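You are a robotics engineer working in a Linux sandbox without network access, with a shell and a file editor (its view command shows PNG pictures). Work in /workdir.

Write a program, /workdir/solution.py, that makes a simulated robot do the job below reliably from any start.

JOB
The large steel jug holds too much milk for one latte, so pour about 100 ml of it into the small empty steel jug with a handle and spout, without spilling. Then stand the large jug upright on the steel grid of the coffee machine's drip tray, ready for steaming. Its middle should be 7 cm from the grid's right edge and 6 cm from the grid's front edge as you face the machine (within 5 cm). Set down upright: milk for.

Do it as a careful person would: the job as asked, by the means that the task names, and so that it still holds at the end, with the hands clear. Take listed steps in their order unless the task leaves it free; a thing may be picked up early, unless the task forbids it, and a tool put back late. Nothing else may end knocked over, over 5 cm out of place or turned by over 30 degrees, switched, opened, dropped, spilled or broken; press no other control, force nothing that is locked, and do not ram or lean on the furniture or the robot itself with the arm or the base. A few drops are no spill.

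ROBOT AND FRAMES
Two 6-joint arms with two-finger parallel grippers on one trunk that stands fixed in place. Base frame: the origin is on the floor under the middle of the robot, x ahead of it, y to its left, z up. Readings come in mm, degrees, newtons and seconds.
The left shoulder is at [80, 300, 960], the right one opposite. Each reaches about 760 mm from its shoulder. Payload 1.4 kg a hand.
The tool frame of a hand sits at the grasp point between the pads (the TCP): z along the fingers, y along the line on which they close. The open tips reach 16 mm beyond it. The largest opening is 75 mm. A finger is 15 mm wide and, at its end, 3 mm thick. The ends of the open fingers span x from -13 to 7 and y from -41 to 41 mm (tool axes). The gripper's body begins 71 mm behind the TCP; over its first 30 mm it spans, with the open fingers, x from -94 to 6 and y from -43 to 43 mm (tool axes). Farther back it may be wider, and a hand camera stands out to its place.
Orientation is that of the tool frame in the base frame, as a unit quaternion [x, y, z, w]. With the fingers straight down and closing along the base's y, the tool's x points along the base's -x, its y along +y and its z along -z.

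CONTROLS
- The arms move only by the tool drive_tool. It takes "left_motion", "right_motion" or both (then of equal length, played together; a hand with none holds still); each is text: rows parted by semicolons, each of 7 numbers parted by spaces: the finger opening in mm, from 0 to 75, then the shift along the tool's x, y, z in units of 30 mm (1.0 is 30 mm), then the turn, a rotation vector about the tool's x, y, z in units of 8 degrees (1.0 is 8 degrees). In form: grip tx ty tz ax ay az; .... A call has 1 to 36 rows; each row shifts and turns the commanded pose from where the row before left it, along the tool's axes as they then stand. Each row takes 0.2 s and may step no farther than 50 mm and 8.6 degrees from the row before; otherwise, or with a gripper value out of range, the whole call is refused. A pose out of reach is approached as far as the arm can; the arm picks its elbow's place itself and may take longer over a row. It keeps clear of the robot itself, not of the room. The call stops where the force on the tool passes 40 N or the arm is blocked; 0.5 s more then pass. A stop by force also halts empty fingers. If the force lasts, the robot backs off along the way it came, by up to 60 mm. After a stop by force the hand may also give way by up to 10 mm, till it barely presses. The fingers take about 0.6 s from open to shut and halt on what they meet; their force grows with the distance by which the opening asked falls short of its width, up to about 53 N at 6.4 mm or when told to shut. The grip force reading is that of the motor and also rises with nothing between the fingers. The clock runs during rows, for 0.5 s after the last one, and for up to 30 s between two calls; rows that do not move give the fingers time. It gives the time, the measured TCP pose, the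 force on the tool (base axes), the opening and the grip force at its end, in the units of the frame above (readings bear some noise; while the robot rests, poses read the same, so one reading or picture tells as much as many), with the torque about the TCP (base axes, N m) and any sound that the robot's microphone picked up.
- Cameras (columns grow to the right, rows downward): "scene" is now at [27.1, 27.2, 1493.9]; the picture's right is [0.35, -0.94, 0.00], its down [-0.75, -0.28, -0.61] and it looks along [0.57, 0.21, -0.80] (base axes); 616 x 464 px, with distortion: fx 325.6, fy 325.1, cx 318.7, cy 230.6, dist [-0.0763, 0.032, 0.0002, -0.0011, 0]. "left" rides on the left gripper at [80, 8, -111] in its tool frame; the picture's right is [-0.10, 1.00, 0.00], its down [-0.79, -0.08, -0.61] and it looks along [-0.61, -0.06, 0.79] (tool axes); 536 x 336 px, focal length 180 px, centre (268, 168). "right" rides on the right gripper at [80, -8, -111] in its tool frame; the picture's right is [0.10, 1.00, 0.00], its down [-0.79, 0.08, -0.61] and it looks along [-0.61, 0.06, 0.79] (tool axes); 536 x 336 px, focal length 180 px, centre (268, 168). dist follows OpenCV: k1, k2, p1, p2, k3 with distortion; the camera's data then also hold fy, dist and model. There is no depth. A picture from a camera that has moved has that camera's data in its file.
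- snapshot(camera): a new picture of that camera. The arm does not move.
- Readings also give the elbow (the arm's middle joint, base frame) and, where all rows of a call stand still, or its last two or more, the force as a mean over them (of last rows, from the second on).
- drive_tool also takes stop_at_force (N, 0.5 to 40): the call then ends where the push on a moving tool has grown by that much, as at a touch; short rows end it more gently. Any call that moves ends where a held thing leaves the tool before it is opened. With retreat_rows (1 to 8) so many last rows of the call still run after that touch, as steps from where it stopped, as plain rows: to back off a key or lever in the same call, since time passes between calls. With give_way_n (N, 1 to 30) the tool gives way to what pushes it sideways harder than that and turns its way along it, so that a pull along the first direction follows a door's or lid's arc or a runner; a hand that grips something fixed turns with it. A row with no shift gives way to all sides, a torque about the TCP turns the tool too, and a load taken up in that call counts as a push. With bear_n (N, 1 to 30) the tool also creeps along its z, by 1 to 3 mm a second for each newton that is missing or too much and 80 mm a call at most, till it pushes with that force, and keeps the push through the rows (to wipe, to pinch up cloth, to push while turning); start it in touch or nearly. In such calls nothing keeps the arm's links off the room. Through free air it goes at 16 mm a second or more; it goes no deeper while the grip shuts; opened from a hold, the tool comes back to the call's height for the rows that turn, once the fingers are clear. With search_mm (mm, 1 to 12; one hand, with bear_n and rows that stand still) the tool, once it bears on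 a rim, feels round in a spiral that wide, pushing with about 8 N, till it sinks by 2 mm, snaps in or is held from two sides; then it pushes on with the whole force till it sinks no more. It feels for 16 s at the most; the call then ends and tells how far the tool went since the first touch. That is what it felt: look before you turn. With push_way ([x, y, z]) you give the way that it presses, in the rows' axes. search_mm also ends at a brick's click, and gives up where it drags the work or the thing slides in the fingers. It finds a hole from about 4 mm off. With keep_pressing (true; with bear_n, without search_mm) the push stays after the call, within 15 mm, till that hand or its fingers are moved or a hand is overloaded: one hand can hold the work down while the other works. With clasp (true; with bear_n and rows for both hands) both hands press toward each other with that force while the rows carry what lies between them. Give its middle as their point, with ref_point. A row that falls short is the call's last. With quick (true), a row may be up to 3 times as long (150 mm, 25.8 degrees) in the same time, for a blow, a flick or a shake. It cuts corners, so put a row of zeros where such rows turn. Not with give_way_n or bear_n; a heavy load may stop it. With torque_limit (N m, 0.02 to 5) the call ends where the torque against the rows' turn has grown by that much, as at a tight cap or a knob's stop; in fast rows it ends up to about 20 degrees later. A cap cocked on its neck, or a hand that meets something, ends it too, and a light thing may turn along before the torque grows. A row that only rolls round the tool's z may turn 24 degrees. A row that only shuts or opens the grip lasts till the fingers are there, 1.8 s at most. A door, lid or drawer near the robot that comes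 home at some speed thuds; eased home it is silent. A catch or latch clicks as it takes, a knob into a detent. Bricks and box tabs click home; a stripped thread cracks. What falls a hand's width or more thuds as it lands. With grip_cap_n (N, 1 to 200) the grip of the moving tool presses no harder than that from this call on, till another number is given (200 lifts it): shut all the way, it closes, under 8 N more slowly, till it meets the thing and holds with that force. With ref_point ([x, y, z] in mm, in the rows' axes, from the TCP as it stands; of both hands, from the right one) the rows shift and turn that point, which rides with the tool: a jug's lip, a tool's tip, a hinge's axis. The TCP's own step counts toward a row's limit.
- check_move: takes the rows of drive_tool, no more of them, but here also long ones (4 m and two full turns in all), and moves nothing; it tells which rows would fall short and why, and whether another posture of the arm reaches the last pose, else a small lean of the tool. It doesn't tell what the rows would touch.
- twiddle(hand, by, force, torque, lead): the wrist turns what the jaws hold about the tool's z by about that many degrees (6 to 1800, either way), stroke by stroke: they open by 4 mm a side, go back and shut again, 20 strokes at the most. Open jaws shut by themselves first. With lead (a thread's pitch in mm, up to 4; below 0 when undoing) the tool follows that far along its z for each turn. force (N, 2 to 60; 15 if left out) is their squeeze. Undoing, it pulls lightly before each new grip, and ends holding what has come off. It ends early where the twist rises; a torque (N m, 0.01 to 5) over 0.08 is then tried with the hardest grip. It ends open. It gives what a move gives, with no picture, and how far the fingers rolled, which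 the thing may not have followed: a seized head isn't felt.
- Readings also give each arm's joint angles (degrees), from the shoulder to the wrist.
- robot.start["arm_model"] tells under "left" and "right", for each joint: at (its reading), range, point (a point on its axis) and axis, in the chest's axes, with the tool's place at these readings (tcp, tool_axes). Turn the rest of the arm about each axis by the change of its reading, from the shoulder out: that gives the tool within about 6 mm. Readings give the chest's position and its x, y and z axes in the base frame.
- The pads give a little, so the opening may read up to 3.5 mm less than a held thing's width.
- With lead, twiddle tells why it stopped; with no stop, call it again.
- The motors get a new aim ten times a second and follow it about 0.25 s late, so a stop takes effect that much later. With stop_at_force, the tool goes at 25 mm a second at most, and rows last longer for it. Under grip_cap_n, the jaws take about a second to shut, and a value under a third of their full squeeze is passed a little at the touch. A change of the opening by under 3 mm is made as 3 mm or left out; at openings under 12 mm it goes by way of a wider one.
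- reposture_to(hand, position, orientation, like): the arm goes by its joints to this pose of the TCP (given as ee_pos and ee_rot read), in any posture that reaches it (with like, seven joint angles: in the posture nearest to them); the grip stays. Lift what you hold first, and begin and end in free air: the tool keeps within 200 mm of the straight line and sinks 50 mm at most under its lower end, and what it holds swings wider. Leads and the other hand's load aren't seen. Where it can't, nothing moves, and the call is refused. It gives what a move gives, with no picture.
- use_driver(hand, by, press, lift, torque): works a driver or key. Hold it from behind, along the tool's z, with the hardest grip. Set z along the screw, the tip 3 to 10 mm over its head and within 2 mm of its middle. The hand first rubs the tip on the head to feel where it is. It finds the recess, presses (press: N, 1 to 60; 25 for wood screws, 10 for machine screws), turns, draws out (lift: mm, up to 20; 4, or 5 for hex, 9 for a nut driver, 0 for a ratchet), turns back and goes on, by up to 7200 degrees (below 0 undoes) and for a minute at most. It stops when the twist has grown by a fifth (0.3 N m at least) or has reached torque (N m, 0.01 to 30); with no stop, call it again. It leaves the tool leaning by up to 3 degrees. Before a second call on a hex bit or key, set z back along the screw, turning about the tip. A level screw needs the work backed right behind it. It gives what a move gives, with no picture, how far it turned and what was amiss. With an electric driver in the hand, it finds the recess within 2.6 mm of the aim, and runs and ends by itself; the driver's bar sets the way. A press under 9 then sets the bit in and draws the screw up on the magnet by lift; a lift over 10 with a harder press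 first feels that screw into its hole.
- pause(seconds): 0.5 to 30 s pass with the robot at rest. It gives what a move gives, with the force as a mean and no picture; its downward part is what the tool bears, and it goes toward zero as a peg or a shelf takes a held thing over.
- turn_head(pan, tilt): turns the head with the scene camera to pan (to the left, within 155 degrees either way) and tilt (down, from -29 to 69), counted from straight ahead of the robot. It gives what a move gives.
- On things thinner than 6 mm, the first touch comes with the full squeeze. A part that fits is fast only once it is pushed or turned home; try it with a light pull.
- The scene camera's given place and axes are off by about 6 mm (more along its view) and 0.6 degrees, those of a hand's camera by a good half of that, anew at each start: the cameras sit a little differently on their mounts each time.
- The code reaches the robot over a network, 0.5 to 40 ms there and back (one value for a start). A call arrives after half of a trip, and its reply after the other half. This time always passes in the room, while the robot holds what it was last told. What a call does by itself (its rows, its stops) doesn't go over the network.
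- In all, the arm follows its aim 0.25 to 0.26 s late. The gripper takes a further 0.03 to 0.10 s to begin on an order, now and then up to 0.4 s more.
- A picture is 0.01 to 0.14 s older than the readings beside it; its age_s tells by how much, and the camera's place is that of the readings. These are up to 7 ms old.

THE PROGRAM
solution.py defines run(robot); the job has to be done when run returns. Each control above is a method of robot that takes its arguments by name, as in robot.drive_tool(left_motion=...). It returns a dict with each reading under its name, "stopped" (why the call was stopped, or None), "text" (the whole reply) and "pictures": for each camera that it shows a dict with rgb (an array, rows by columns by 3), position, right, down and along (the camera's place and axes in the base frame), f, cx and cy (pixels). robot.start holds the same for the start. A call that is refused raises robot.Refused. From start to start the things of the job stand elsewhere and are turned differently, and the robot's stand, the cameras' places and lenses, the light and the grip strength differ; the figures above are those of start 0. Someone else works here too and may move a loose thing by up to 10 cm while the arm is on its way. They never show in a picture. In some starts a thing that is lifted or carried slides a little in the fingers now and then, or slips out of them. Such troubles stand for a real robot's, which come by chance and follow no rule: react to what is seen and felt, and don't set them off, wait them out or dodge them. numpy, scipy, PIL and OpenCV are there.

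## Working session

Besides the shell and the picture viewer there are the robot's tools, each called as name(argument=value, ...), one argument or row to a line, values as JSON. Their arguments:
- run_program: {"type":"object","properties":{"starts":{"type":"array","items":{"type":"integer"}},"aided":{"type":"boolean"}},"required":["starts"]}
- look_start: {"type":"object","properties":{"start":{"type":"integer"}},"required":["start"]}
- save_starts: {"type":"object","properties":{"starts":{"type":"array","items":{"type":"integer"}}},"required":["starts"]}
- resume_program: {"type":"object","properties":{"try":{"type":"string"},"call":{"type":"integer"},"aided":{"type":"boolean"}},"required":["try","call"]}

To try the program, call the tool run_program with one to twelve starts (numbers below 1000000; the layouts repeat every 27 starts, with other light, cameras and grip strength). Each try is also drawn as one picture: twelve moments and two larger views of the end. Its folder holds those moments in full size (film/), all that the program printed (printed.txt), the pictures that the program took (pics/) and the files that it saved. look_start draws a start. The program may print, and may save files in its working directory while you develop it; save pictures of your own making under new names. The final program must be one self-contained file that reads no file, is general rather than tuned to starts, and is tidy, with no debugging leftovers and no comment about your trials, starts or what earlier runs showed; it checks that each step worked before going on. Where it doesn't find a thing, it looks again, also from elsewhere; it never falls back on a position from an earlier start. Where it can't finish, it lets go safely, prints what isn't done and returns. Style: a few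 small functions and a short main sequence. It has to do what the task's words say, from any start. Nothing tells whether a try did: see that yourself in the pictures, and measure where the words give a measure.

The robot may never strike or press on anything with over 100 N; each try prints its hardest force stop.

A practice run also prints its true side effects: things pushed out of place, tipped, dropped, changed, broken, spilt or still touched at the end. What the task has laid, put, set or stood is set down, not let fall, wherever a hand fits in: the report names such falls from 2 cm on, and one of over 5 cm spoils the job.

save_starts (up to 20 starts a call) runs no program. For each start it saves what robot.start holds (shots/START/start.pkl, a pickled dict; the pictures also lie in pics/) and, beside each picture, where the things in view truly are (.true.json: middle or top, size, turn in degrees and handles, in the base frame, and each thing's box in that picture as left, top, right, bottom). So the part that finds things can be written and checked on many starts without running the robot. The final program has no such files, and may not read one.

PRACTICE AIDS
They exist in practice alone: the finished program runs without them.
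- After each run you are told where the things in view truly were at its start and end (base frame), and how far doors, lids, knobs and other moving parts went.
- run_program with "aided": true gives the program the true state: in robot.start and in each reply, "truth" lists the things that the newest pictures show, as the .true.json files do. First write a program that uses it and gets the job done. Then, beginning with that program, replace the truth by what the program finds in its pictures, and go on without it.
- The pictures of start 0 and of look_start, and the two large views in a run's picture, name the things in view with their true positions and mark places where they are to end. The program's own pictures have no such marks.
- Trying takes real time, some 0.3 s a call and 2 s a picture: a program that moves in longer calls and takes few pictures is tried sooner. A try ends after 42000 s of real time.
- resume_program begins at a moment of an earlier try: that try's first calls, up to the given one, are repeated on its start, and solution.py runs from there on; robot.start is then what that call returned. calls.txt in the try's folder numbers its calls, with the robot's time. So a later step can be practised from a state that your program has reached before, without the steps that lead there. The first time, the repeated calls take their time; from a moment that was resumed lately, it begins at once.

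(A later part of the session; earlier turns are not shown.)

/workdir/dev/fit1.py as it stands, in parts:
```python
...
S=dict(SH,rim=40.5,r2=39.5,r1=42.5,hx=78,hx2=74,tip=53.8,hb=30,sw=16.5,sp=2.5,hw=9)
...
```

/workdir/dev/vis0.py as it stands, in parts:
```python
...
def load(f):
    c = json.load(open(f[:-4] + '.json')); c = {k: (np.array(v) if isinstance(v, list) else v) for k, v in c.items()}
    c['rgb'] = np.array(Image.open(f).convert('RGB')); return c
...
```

View /tmp/a.png

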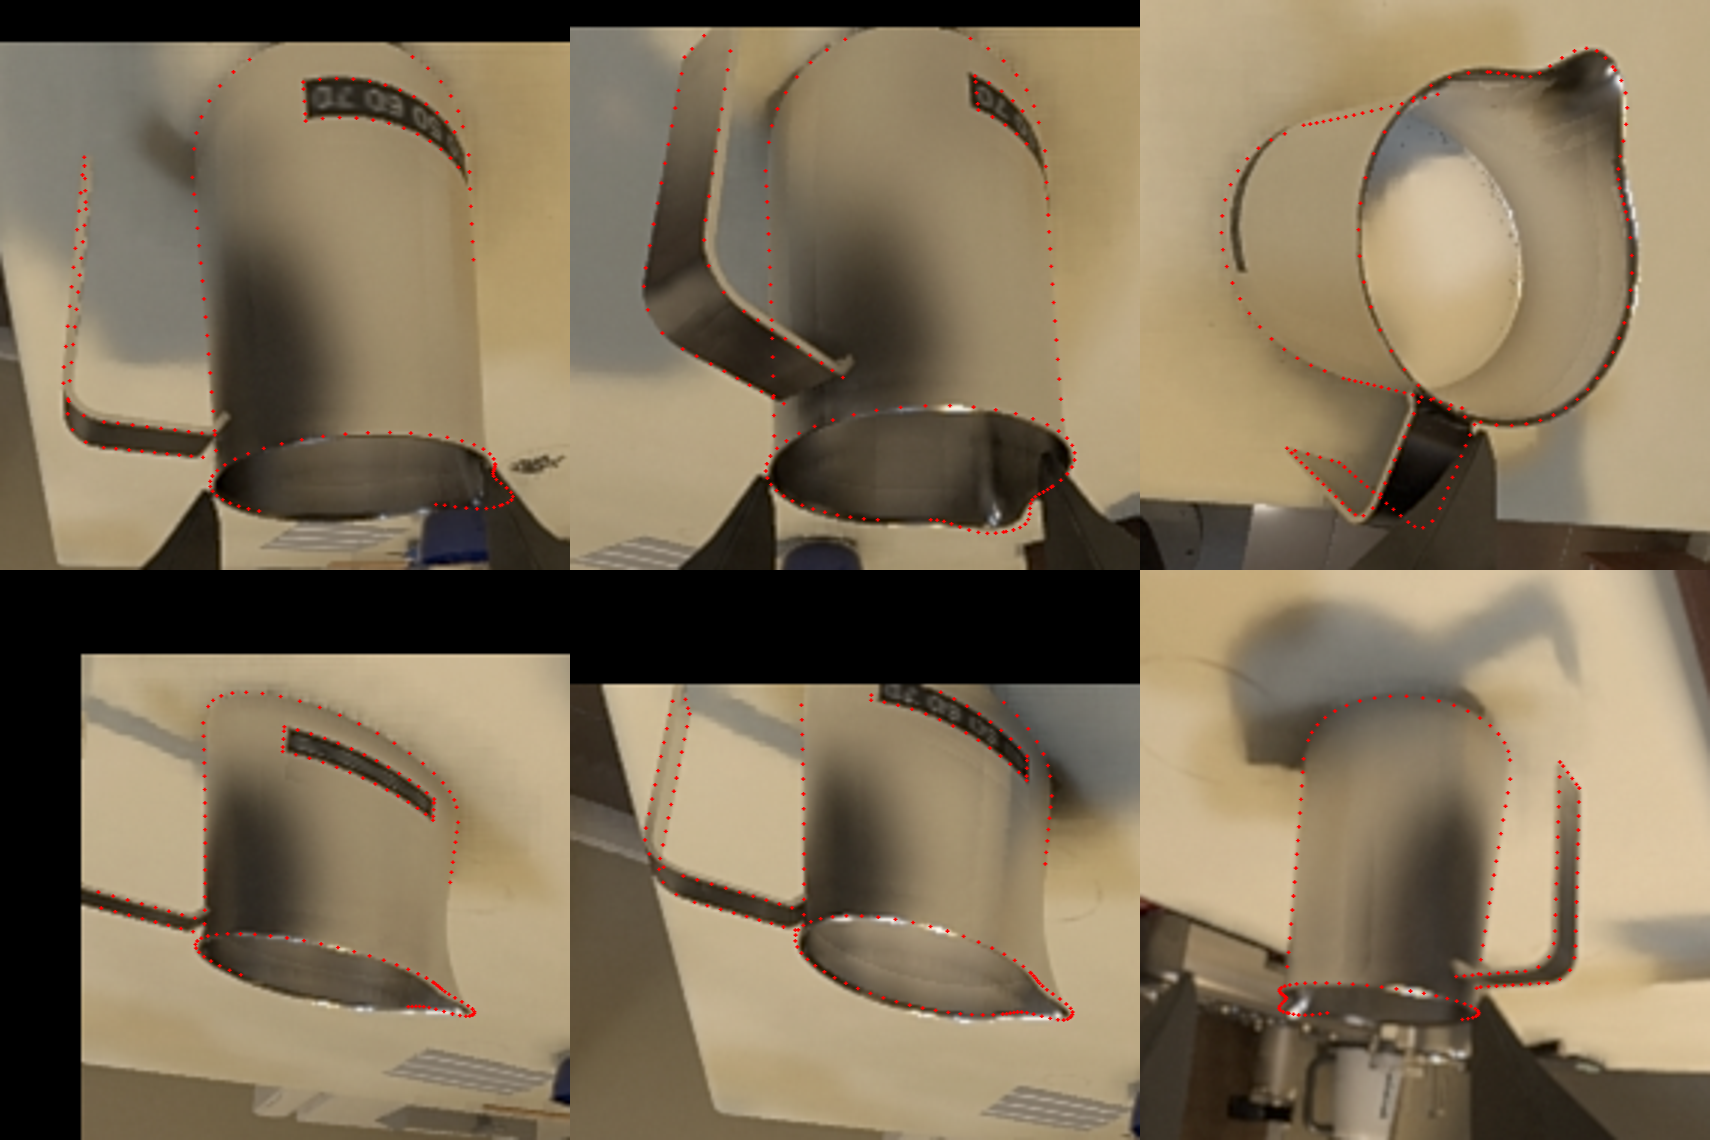

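```bash
cd /workdir/dev && ls -la && cat kin.py base.py mot.py mk.sh mont.py
```

```text
total 80
drwxr-xr-x 2 agent agent 4096 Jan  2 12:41 .
drwxr-xr-x 7 agent agent 4096 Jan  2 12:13 ..
-rw-r--r-- 1 agent agent  378 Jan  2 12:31 an1.py
-rw-r--r-- 1 agent agent 1114 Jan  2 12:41 an2.py
-rw-r--r-- 1 agent agent 2083 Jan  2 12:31 base.py
-rw-r--r-- 1 agent agent  625 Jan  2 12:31 cov.py
-rw-r--r-- 1 agent agent  984 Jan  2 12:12 e1.py
-rw-r--r-- 1 agent agent 2118 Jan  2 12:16 e2.py
-rw-r--r-- 1 agent agent 1338 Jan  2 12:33 e3.py
-rw-r--r-- 1 agent agent 1251 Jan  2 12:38 e4.py
-rw-r--r-- 1 agent agent 2518 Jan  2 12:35 fit0.pkl
-rw-r--r-- 1 agent agent  663 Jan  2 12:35 fit0.py
-rw-r--r-- 1 agent agent 3003 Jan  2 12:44 fit1.pkl
-rw-r--r-- 1 agent agent 2044 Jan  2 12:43 fit1.py
-rw-r--r-- 1 agent agent 1612 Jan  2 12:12 kin.py
-rwxr-xr-x 1 agent agent  102 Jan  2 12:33 mk.sh
-rw-r--r-- 1 agent agent  757 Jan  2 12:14 mont.py
-rw-r--r-- 1 agent agent 1412 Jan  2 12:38 mot.py
-rw-r--r-- 1 agent agent 5992 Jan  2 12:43 vis0.py
import numpy as np
from scipy.spatial.transform import Rotation as Rot
UP = np.array([0.0, 0.0, 1.0])
SIDE = {"left": 1, "right": -1}
LOW = np.array([-148, -88, 2, -88, 2, -118.0])
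HIGH = np.array([173, 118, 175, 88, 178, 118.0])

def rot(axis, degrees):
    return Rot.from_rotvec(np.radians(degrees) * np.asarray(axis, float)).as_matrix()

def pose(R, p):
    T = np.eye(4); T[:3, :3] = R; T[:3, 3] = p
    return T

def tool_axes(azimuth, pitch, roll=0.0):
    return rot(UP, azimuth) @ rot([0, 1, 0], 90 + pitch) @ rot(UP, roll)

def ik(hand, T):
    s = SIDE[hand]
    R, p = T[:3, :3], T[:3, 3]
    w = p - 166.4 * R[:, 2] - 44.0 * R[:, 0] - [60, 300 * s, 960]
    az = np.degrees(np.arctan2(w[1], w[0]))
    A = rot(UP, -az) @ R
    z = A[:, 2]
    yaw = np.degrees(np.arcsin(np.clip(z[1], -1, 1)))
    pitch = np.degrees(np.arctan2(-z[2], z[0]))
    B = (rot([0, 1, 0], pitch) @ rot(UP, yaw) @ rot([0, 1, 0], 90)).T @ A
    roll = np.degrees(np.arctan2(B[1, 0], B[0, 0]))
    r = np.hypot(w[0], w[1]) - 20 - 74 * np.cos(np.radians(pitch))
    h = w[2] + 74 * np.sin(np.radians(pitch))
    d = np.hypot(r, h); l1, l2 = 264.0, np.hypot(245, 60)
    if d >= l1 + l2 or d < 30:
        return None
    q2 = np.degrees(np.arctan2(r, h) - np.arccos((d * d + l1 * l1 - l2 * l2) / (2 * d * l1)))
    q3 = np.degrees(np.arccos((d * d - l1 * l1 - l2 * l2) / (2 * l1 * l2)) + np.arctan2(60, 245))
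    return np.array([-s * az, q2, q3, pitch + 90 - q2 - q3, 90 + s * yaw, -s * roll])

def margin(hand, T):
    q = ik(hand, T)
    if q is None: return -99
    return min((q - LOW).min(), (HIGH - q).min(), q[2] - 30)
from kin import *
import pickle, time
LOG = []
def read_pose(r, hand):
    return pose(Rot.from_quat(r[hand + "_ee_rot"]).as_matrix(), r[hand + "_ee_pos"])
def gap(A, B):
    D = np.linalg.inv(A) @ B
    return D[:3, 3], np.degrees(Rot.from_matrix(D[:3, :3]).as_rotvec())
def between(A, B, mm, deg):
    t, a = gap(A, B)
    n = max(1, int(np.ceil(max(np.linalg.norm(t) / mm, np.linalg.norm(a) / deg))))
    return [A @ pose(Rot.from_rotvec(np.radians(a) * k / n).as_matrix(), t * k / n) for k in range(1, n + 1)]
class Arm:
    def __init__(s, robot, hand):
        s.robot, s.hand = robot, hand
        s.r = robot.start
        s.aim = read_pose(s.r, hand); s.grip = 75
    @property
    def at(s): return read_pose(s.r, s.hand)
    def follow(s, poses, **kw):
        for i in range(0, len(poses), 36):
            rows = []
            for P in poses[i:i + 36]:
                t, a = gap(s.aim, P); s.aim = P
                rows.append(" ".join(f"{v:.5f}" for v in [s.grip, *(t / 30), *(a / 8)]))
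            s.r = s.robot.drive_tool(**{s.hand + "_motion": ";".join(rows)}, **kw)
            LOG.append(dict(hand=s.hand, aim=s.aim, r=s.r))
            d = s.at[:3, 3] - s.aim[:3, 3]
            a = np.degrees(Rot.from_matrix(s.at[:3, :3] @ s.aim[:3, :3].T).as_rotvec())
            print(s.hand, 't', s.r['clock'], 'aim', s.aim[:3, 3].round(), 'off', d.round(1), a.round(1), 'F', s.r[s.hand + '_contact_force'], 'open', s.r[s.hand + '_opening'], s.r[s.hand + '_finger_force'], s.r['stopped'], list(s.r['pictures']))
            if s.r['stopped']:
                print(s.r['text']); s.aim = s.at; break
        return s.r
    def go(s, T, mm=30, deg=7, **kw):
        return s.follow(between(s.aim, T, mm, deg), **kw)
    def hold(s, n=3, **kw):
        return s.follow([s.aim] * n, **kw)
def snap(robot, cam):
    r = robot.snapshot(camera=cam); LOG.append(dict(snap=cam, r=r)); return r['pictures'][cam]
def thing(r, name):
    return [t for t in r['truth'] if t['name'] == name][0]
def run(robot):
    try: main(robot)
    finally: pickle.dump(LOG, open('log.pkl', 'wb'))
from kin import *
from base import *
def shift(x=0, y=0, z=0): return pose(np.eye(3), [x, y, z])
def apply(T, p): return p @ T[:3, :3].T + T[:3, 3]
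def jug_pose(t, off=12):
    Rz = rot(UP, t['yaw']); return pose(Rz, np.array([*t['centre'][:2], 900.0]) - off * Rz[:, 0])
def chain(hand, q):
    s = SIDE[hand]; Y = [0, 1, 0]
    steps = [([60, 300 * s, 960], UP, -s * q[0]), ([20, 0, 0], Y, q[1]), ([0, 0, 264], Y, q[2] - 90), ([245, 0, 60], Y, q[3]), ([74, 0, 0], UP, s * (q[4] - 90))]
    T, out = np.eye(4), []
    for p, a, d in steps:
        T = T @ pose(rot(a, d), p); out.append((T[:3, 3], T[:3, :3] @ a))
    T = T @ pose(rot(Y, 90) @ rot(UP, -s * q[5]), [0, 0, 0]); out.append((T[:3, 3], T[:3, 2]))
    return T @ shift(44, 0, 166.4), np.array([o[0] for o in out]), np.array([o[1] for o in out]) * np.array([-s, 1, 1, 1, s, -s])[:, None]
def fk(hand, q): return chain(hand, q)[0]
def swing(arm, T, deg=5):
    a, b = ik(arm.hand, arm.aim), ik(arm.hand, T)
    n = int(np.abs(b - a).max() / deg) + 1
    while True:
        P = [fk(arm.hand, a + (b - a) * k / n) for k in range(n + 1)]
        g = [gap(A, B) for A, B in zip(P, P[1:])]
        if max(np.linalg.norm(t) for t, _ in g) < 40 and max(np.linalg.norm(r) for _, r in g) < 8: break
        n += 1
    return arm.follow(P[1:] + [P[-1]] * 2)
def park(arm):
    s = SIDE[arm.hand]
    swing(arm, pose(tool_axes(55 * s, 55), [225, 535 * s, 1130]))
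#!/bin/bash
cd /workdir/dev; cat "$@" | grep -v -E "^from (kin|base|vis|mot) import" > ../solution.py
import sys
from PIL import Image, ImageDraw
def montage(files, cols, scale, out='/tmp/a.png', crop=None):
    ims=[Image.open(f).convert('RGB') if isinstance(f,str) else Image.fromarray(f) for f in files]
    if crop: ims=[i.crop(crop) for i in ims]
    w=int(max(i.width for i in ims)*scale); h=int(max(i.height for i in ims)*scale)
    W=Image.new('RGB',(w*cols,h*((len(ims)+cols-1)//cols)))
    for k,i in enumerate(ims):
        W.paste(i.resize((int(i.width*scale),int(i.height*scale)),Image.LANCZOS),(w*(k%cols),h*(k//cols)))
        if isinstance(files[k],str): ImageDraw.Draw(W).text((w*(k%cols)+3,h*(k//cols)+3),files[k][-28:],fill=(255,255,0))
    W.save(out)
if __name__=='__main__':
    montage(sys.argv[3:],int(sys.argv[1]),float(sys.argv[2]))
```

```bash
cd /workdir/dev && cat vis0.py e4.py; ls ../runs; cat ../shots/0/pics/000_scene.true.json | head -c 3000
```

```text
from kin import *
import cv2, json
from scipy.ndimage import map_coordinates, gaussian_filter
from PIL import Image
def load(f):
    c = json.load(open(f[:-4] + '.json')); c = {k: (np.array(v) if isinstance(v, list) else v) for k, v in c.items()}
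    c['rgb'] = np.array(Image.open(f).convert('RGB')); return c
def project(cam, pts):
    v = (pts - cam['position']) @ np.array([cam['right'], cam['down'], cam['along']]).T
    z = np.maximum(v[..., 2], 1.0); x, y = v[..., 0] / z, v[..., 1] / z
    if 'dist' in cam:
        k1, k2, p1, p2, k3 = cam['dist']; r2 = x * x + y * y; g = 1 + r2 * (k1 + r2 * (k2 + r2 * k3))
        x, y = x * g + 2 * p1 * x * y + p2 * (r2 + 2 * x * x), y * g + p1 * (r2 + 2 * y * y) + 2 * p2 * x * y
    return np.stack([cam['cx'] + cam['f'] * x, cam['cy'] + cam.get('fy', cam['f']) * y], -1)
def apply(T, p): return p @ T[:3, :3].T + T[:3, 3]
SH = dict(rim=38., tip=53., sw=16., sp=1.5, tipz=0., r0=44., r1=41., r2=37., hx=79., hx2=78., hz=101., hz2=99., hb=33., hw=8., rc=7., la0=-125., la1=-60., lz0=14., lz1=23., rz=109.)
def curves(S, eye, H=110.):
    """list of (name, points) in the jug's frame"""
    a = np.radians(np.r_[np.arange(-180, -140, 3.), np.arange(-140, 140, 7.), np.arange(140, 181, 3.)])
    b = np.exp(-(np.abs(np.pi - np.abs(a)) / np.radians(S['sw'])) ** S['sp'])
    r = S['rim'] + (S['tip'] - S['rim']) * b
    out = [('rim', np.c_[r * np.cos(a), r * np.sin(a), S['rz'] + (109.3 - S['rz']) * b])]
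    az, d = np.arctan2(eye[1], eye[0]), np.hypot(eye[0], eye[1])
    z = np.linspace(6, 95, 16); rr = np.polyval(np.polyfit([6, 50, 95], [S['r0'], S['r1'], S['r2']], 2), z); sl = np.gradient(rr, z)
    c = np.arccos(np.clip((rr + sl * (eye[2] - z)) / d, -1, 1))
    for s in (1, -1):
        p = np.c_[rr * np.cos(az + s * c), rr * np.sin(az + s * c), z]
        out.append(('side', p))
    t = az + np.linspace(-c[0], c[0], 20) * .9
    out.append(('foot', np.c_[(S['r0'] - .7) * np.cos(t), (S['r0'] - .7) * np.sin(t), 1.5 + 0 * t]))
    k = np.linspace(0, np.pi / 2, 4)
    line = np.r_[np.linspace([42, S['hz']], [S['hx'] - S['rc'] - 3, S['hz2']], 8), np.c_[S['hx'] - S['rc'] + S['rc'] * np.sin(k), S['hz2'] - S['rc'] + S['rc'] * np.cos(k)], np.linspace([S['hx'], S['hz2'] - S['rc'] - 4], [S['hx2'], S['hb']], 12)]
    for s in (1, -1):
        out.append(('handle', np.c_[line[:, 0], 0 * line[:, 0] + s * S['hw'], line[:, 1]]))
    out.append(('end', np.linspace([S['hx2'], -S['hw'] * .7, S['hb']], [S['hx2'], S['hw'] * .7, S['hb']], 4)))
    t = np.radians(np.linspace(S['la0'], S['la1'], 14))
    for zz in (S['lz0'], S['lz1']): out.append(('label', np.c_[(S['r0'] - .2) * np.cos(t), (S['r0'] - .2) * np.sin(t), zz + 0 * t]))
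    for tt in (t[0], t[-1]): out.append(('label', np.c_[[(S['r0'] - .2) * np.cos(tt)] * 3, [(S['r0'] - .2) * np.sin(tt)] * 3, np.linspace(S['lz0'] + 2, S['lz1'] - 2, 3)]))
    return out
def hidden(p, eye):
    d = eye - p; d /= np.linalg.norm(d, axis=1)[:, None]
    q = p[:, None] + d[:, None] * np.arange(6, 130, 4)[:, None]
    return ((np.hypot(q[..., 0], q[..., 1]) < 42.5 - .075 * q[..., 2]) & (q[..., 2] > 0) & (q[..., 2] < 108)).any(1)
def model(S, cam, T, eye=None):
    if eye is None: eye = apply(np.linalg.inv(T), cam['position'])
    cs = curves(S, eye)
    p = np.vstack([c for _, c in cs]); t = np.vstack([np.gradient(c, axis=0) for _, c in cs]); nm = np.concatenate([[n] * len(c) for n, c in cs])
    u = project(cam, apply(T, p)); d = project(cam, apply(T, p + .1 * t)) - u
    n = np.c_[-d[:, 1], d[:, 0]]; n /= np.linalg.norm(n, axis=1)[:, None] + 1e-9
    h, w = cam['rgb'].shape[:2]
    ok = ~hidden(p, eye) & (u > 2).all(1) & (u[:, 0] < w - 3) & (u[:, 1] < h - 3) & ~((nm == 'side') & (p[:, 0] < -30) & (p[:, 2] > 45))
    ok &= ~((nm == 'label') & (((eye - p)[:, :2] * p[:, :2]).sum(1) < .25 * 44 * np.linalg.norm(eye - p, axis=1)))
    return p, u, n, ok, nm
def energy(rgb, sigma=1.0, tau=.06, w1=1, w2=1):
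    g = np.log(rgb.astype(np.float32).mean(2) + 12)
    D = lambda a, b: gaussian_filter(g, sigma, order=(b, a))
    gx, gy, gxx, gxy, gyy = D(1, 0), D(0, 1), D(2, 0), D(1, 1), D(0, 2)
    out = []
    for a in np.arange(12) * np.pi / 12:
        c, s = np.cos(a), np.sin(a)
        e = np.hypot(w1 * (c * gx + s * gy), w2 * sigma * (c * c * gxx + 2 * c * s * gxy + s * s * gyy)) * sigma
        out.append(e / (e + tau))
    E = np.array(out, np.float32)
    return E - .6 * np.roll(E, 6, 0)
def moved(T, x, centre=np.array([0, 0, 70.])):
    R = Rot.from_rotvec(np.radians(x[..., 3:])).as_matrix(); c = apply(T, centre)
    out = np.zeros(x.shape[:-1] + (4, 4)); out[..., 3, 3] = 1
    out[..., :3, :3] = R @ T[:3, :3]; out[..., :3, 3] = c + x[..., :3] + (R @ (T[:3, 3] - c))
    return out
def cem(S, cam, T, sig, rng=np.random.default_rng(0)):
    E0 = energy(cam['rgb']); mean = np.zeros(6); C = np.diag(np.array(sig, float) ** 2)
    for it, blur in enumerate([4, 3, 3, 2, 2, 2, 1.5, 1.5, 1, 1, 1, 0.5, .5, 0, 0, 0]):
        E = gaussian_filter(E0, (0, blur, blur)) if blur else E0
        p, u, n, ok, nm = model(S, cam, moved(T, mean)); p, n = p[ok], n[ok]
        k = np.round(np.arctan2(n[:, 1], n[:, 0]) * 12 / np.pi).astype(int) % 12
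        x = rng.multivariate_normal(mean, C, 3000 if it < 2 else 600); M = moved(T, x)
        uv = project(cam, p @ M[:, :3, :3].transpose(0, 2, 1) + M[:, None, :3, 3])
        sc = map_coordinates(E, [k + 0 * uv[..., 0], uv[..., 1], uv[..., 0]], order=1).mean(1)
        el = x[np.argsort(-sc)[:40]]; mean = el.mean(0); C = 1.3 * np.cov(el.T) + np.eye(6) * .01
    return moved(T, mean), sc.max()
def overlay(S, cam, T, z=4, size=200):
    p, u, n, ok, nm = model(S, cam, T); c = ((u[ok].min(0) + u[ok].max(0)) / 2 - size / 2).astype(int)
    im = np.array(Image.fromarray(cam['rgb']).crop((*c, *(c + size))).point(lambda v: 255 * (v / 255) ** .8).resize((size * z, size * z), Image.BICUBIC))
    for q in (u[ok] - c + .5) * z - .5: cv2.circle(im, tuple((q * 8).astype(int)), 10, (255, 0, 0), -1, cv2.LINE_AA, 3)
    return im
def cam_view(hand, J, az, p, roll, back, up, side=0):
    R = tool_axes(az, p, roll); c = J[:3, 3] + rot(UP, az) @ [-back, side, up]
    return pose(R, c - R @ [80, 8 * SIDE[hand], -111])
def main(robot):
    L, R = Arm(robot, 'left'), Arm(robot, 'right')
    S = jug_pose(thing(robot.start, 'small milk jug'), 11)
    park(L); park(R)
    robot.turn_head(pan=5, tilt=45); snap(robot, 'scene')
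    if abs(S[1, 3] - 259) > 4 or abs(S[0, 3] - 560) > 4: return
    swing(L, pose(tool_axes(0, 45), [400, 300, 1150]))
    for v in [(0, 45, 0, 150, 190), (-40, 45, 0, 120, 165), (25, 45, 0, 120, 165), (0, 40, 100, 100, 240, 30), (0, 40, 100, 60, 240, 30), (0, 40, 100, 30, 240, 30), (-30, 40, 100, 60, 240, 30)]:
        T = cam_view('left', S, *v); m = margin('left', T); print(v, m, T[:3, 3].round())
        if m > 1: swing(L, T); snap(robot, 'left')
    swing(L, pose(tool_axes(-30, 20), [400, 200, 1200]))
    R.grip = 0
    swing(R, pose(tool_axes(20, 10), [440, -40, 1160]))
    swing(L, pose(tool_axes(-70, 30), [390, 60, 1160])); snap(robot, 'left'); snap(robot, 'scene')
    park(L)
    swing(R, pose(tool_axes(60, -10, 70), [300, 0, 1300])); snap(robot, 'scene')
    swing(R, pose(tool_axes(60, -10, -20), [300, 0, 1300])); snap(robot, 'scene')
003_start0
004_start14
005_start0
006_start0
006_start1
006_start10
006_start11
006_start2
006_start3
006_start4
006_start5
006_start6
006_start7
006_start8
006_start9
{"time_s": 0.0, "things": [{"name": "milk jug", "centre": [411.0, -17.0, 955.0], "size": [133.0, 88.0, 110.0], "yaw": -180.0, "tilt": 0, "foot_top_z": [900.0, 1010.0], "handles": [[347.0, -17.0, 966.0]], "box": [378, 209, 431, 285]}, {"name": "small milk jug", "centre": [571.0, 259.0, 945.0], "size": [110.0, 72.0, 90.0], "yaw": 8.0, "tilt": 0, "foot_top_z": [900.0, 990.0], "handles": [[622.0, 267.0, 954.0]], "box": [287, 147, 316, 198]}, {"name": "brewing spot", "top": [792.0, 122.0, 961.0], "size": [104.0, 104.0], "yaw": -90.0}, {"name": "top coffee cabinet drawer", "centre": [555.0, 100.0, 771.0], "handles": [[310.0, 100.0, 789.0]], "moves": "slides", "axis": [-1.0, 0.0, 0.0], "now": 0.0, "shut_open": [0.0, 475.0], "box": [221, 258, 465, 348]}]}
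```

View /workdir/start0/pics/000_scene.png

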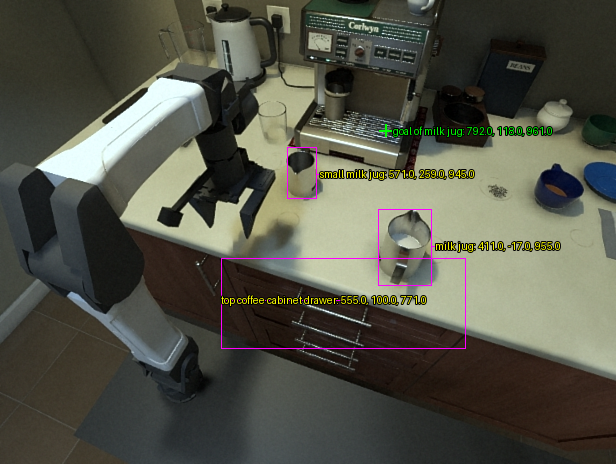

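```bash
cd /workdir/dev && python mont.py 3 0.95 ../runs/006_start{0,1,2,3,4,5,6,7,8}/pics/005_scene.png; python - <<'E'
import json,numpy as np
for s in range(27):
    t=json.load(open(f'/workdir/shots/{s}/pics/000_scene.true.json'))['things']
    d={x['name']:x for x in t}
    L=d.get('milk jug');S=d.get('small milk jug');B=d.get('brewing spot')
    print(s, L and (L['centre'][:2],L['yaw']), S and (S['centre'][:2],S['yaw']), B and B['top'][:2])
E
cat fit1.py; python -c "
import pickle;print(pickle.load(open('fit1.pkl','rb'))[0])"
```

```text
0 ([411.0, -17.0], -180.0) ([571.0, 259.0], 8.0) [792.0, 122.0]
1 ([395.0, -182.0], 144.0) ([552.0, -58.0], 18.0) [792.0, -178.0]
2 ([553.0, 3.0], -148.0) ([399.0, 222.0], -98.0) [792.0, 122.0]
3 ([576.0, -39.0], 131.0) ([416.0, 138.0], -48.0) [792.0, 122.0]
4 ([533.0, -11.0], -137.0) ([383.0, 248.0], -159.0) [792.0, 122.0]
5 ([608.0, 108.0], 84.0) ([392.0, 268.0], 96.0) [792.0, 122.0]
6 ([564.0, -62.0], 109.0) ([598.0, 289.0], -179.0) [792.0, 122.0]
7 ([464.0, -48.0], -141.0) ([478.0, 305.0], 135.0) [792.0, 122.0]
8 ([494.0, -53.0], -124.0) ([545.0, 187.0], 112.0) [792.0, 72.0]
9 ([525.0, -37.0], -20.0) ([560.0, 351.0], -125.0) [792.0, 122.0]
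10 ([484.0, 56.0], 165.0) ([429.0, 294.0], -79.0) [792.0, 122.0]
11 ([463.0, -100.0], -46.0) ([500.0, 172.0], 152.0) [792.0, 72.0]
12 ([452.0, 18.0], -25.0) ([534.0, 330.0], -104.0) [792.0, 122.0]
13 ([504.0, -342.0], 22.0) ([623.0, 1.0], -112.0) [792.0, -178.0]
14 ([413.0, 138.0], 58.0) ([609.0, 195.0], -170.0) [792.0, 122.0]
15 ([519.0, 92.0], 0.0) ([566.0, 234.0], 78.0) [792.0, 122.0]
16 ([514.0, 15.0], 45.0) ([499.0, 161.0], -160.0) [792.0, 122.0]
17 ([597.0, 36.0], -2.0) ([440.0, 304.0], 3.0) [792.0, 122.0]
18 ([447.0, 44.0], 136.0) ([515.0, 317.0], 97.0) [792.0, 122.0]
19 ([562.0, 80.0], 95.0) ([390.0, 270.0], -162.0) [792.0, 72.0]
20 ([554.0, -156.0], -96.0) ([581.0, 183.0], -154.0) [792.0, 72.0]
21 ([480.0, -46.0], -104.0) ([621.0, 206.0], 62.0) [792.0, 72.0]
22 ([571.0, 6.0], 68.0) ([483.0, 317.0], 11.0) [792.0, 122.0]
23 ([436.0, -8.0], -78.0) ([375.0, 272.0], -88.0) [792.0, 122.0]
24 ([432.0, 52.0], -165.0) ([584.0, 309.0], -170.0) [792.0, 172.0]
25 ([437.0, -71.0], 161.0) ([526.0, 366.0], 22.0) [792.0, 122.0]
26 ([514.0, -95.0], -172.0) ([551.0, 217.0], 125.0) [792.0, 122.0]
from vis0 import *
from mont import montage
import pickle
from scipy.optimize import least_squares
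np.set_printoptions(suppress=True, linewidth=200, precision=1)
fs,Ts=pickle.load(open('fit0.pkl','rb'))
cams=[load(f) for f in fs]; Es=[(energy(c['rgb'],.7,w2=0),energy(c['rgb'],1.1,w1=.3)) for c in cams]
S=dict(SH,rim=40.5,r2=39.5,r1=42.5,hx=78,hx2=74,tip=53.8,hb=30,sw=16.5,sp=2.5,hw=9)
Ts=[cem(S,c,T,[3,3,3,2,2,3])[0] for c,T in zip(cams,Ts)]
keys=[k for k in S if k not in ('r0','tip','tipz')]
for it,rg in enumerate([5,4,3,3,2.5,2,2,2,1.5,1.5,1.5,1.5]):
    obs=[]
    for cam,T,E in zip(cams,Ts,Es):
        p,u,n,ok,nm=model(S,cam,T); k=np.round(np.arctan2(n[:,1],n[:,0])*12/np.pi).astype(int)%12
        d=np.arange(-rg,rg+.01,.1); q=u[:,None]+n[:,None]*d[:,None]
        e=[map_coordinates(F,[k[:,None]+0*d,q[...,1],q[...,0]],order=1,mode='nearest') for F in E]; e=np.where((nm=='rim')[:,None],e[1],e[0])
        j=e.argmax(1); w=ok*(j>0)*(j<len(d)-1)*np.clip(e.max(1),0,1)
        obs.append((u+n*d[j][:,None],n,w,apply(np.linalg.inv(T),cam['position'])))
    def res(x):
        s=dict(S,**dict(zip(keys,x))); s['tip']=133-1.2-s['hx']; out=[]
        for i,(cam,T,(t,n,w,eye)) in enumerate(zip(cams,Ts,obs)):
            p=np.vstack([c for _,c in curves(s,eye)])
            out.append(w*((project(cam,apply(moved(T,x[len(keys)+6*i:][:6]),p))-t)*n).sum(1))
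        return np.concatenate(out+[.02*(x-x0)])
    x0=np.r_[[S[k] for k in keys],np.zeros(6*len(cams))]
    r=least_squares(res,x0,loss='soft_l1',f_scale=.2,max_nfev=6)
    S.update(zip(keys,r.x)); S['tip']=133-1.2-S['hx']; Ts=[moved(T,r.x[len(keys)+6*i:][:6]) for i,T in enumerate(Ts)]
    if it>9: print(round(r.cost,1),{k:round(float(v),1) for k,v in S.items()})
J = pose(rot(UP,180), [411+(S['hx']+1.2-66.5),-17,900])
for T in Ts: print(apply(T,np.array([0,0,70.]))-apply(J,np.array([0,0,70.])),np.degrees(Rot.from_matrix(T[:3,:3]@J[:3,:3].T).as_rotvec()))
pickle.dump((S,fs,Ts),open('fit1.pkl','wb'))
montage([overlay(S,cams[i],Ts[i],3,190) for i in (0,2,5,7,8,10)],3,1)
{'rim': np.float64(41.200428244542216), 'tip': np.float64(55.72827939697713), 'sw': np.float64(17.386911366272738), 'sp': np.float64(2.9543408978627177), 'tipz': 0.0, 'r0': 44.0, 'r1': np.float64(41.33757349852456), 'r2': np.float64(39.30807126343963), 'hx': np.float64(76.07172060302288), 'hx2': np.float64(72.36406702501114), 'hz': np.float64(97.0649119028616), 'hz2': np.float64(96.39400774620871), 'hb': np.float64(26.924581065457208), 'hw': np.float64(8.868137495389064), 'rc': np.float64(8.4850271357208), 'la0': np.float64(-127.59083235821679), 'la1': np.float64(-57.48406988615398), 'lz0': np.float64(15.002484698597675), 'lz1': np.float64(26.11313328935868), 'rz': np.float64(105.18030309062573)}
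```

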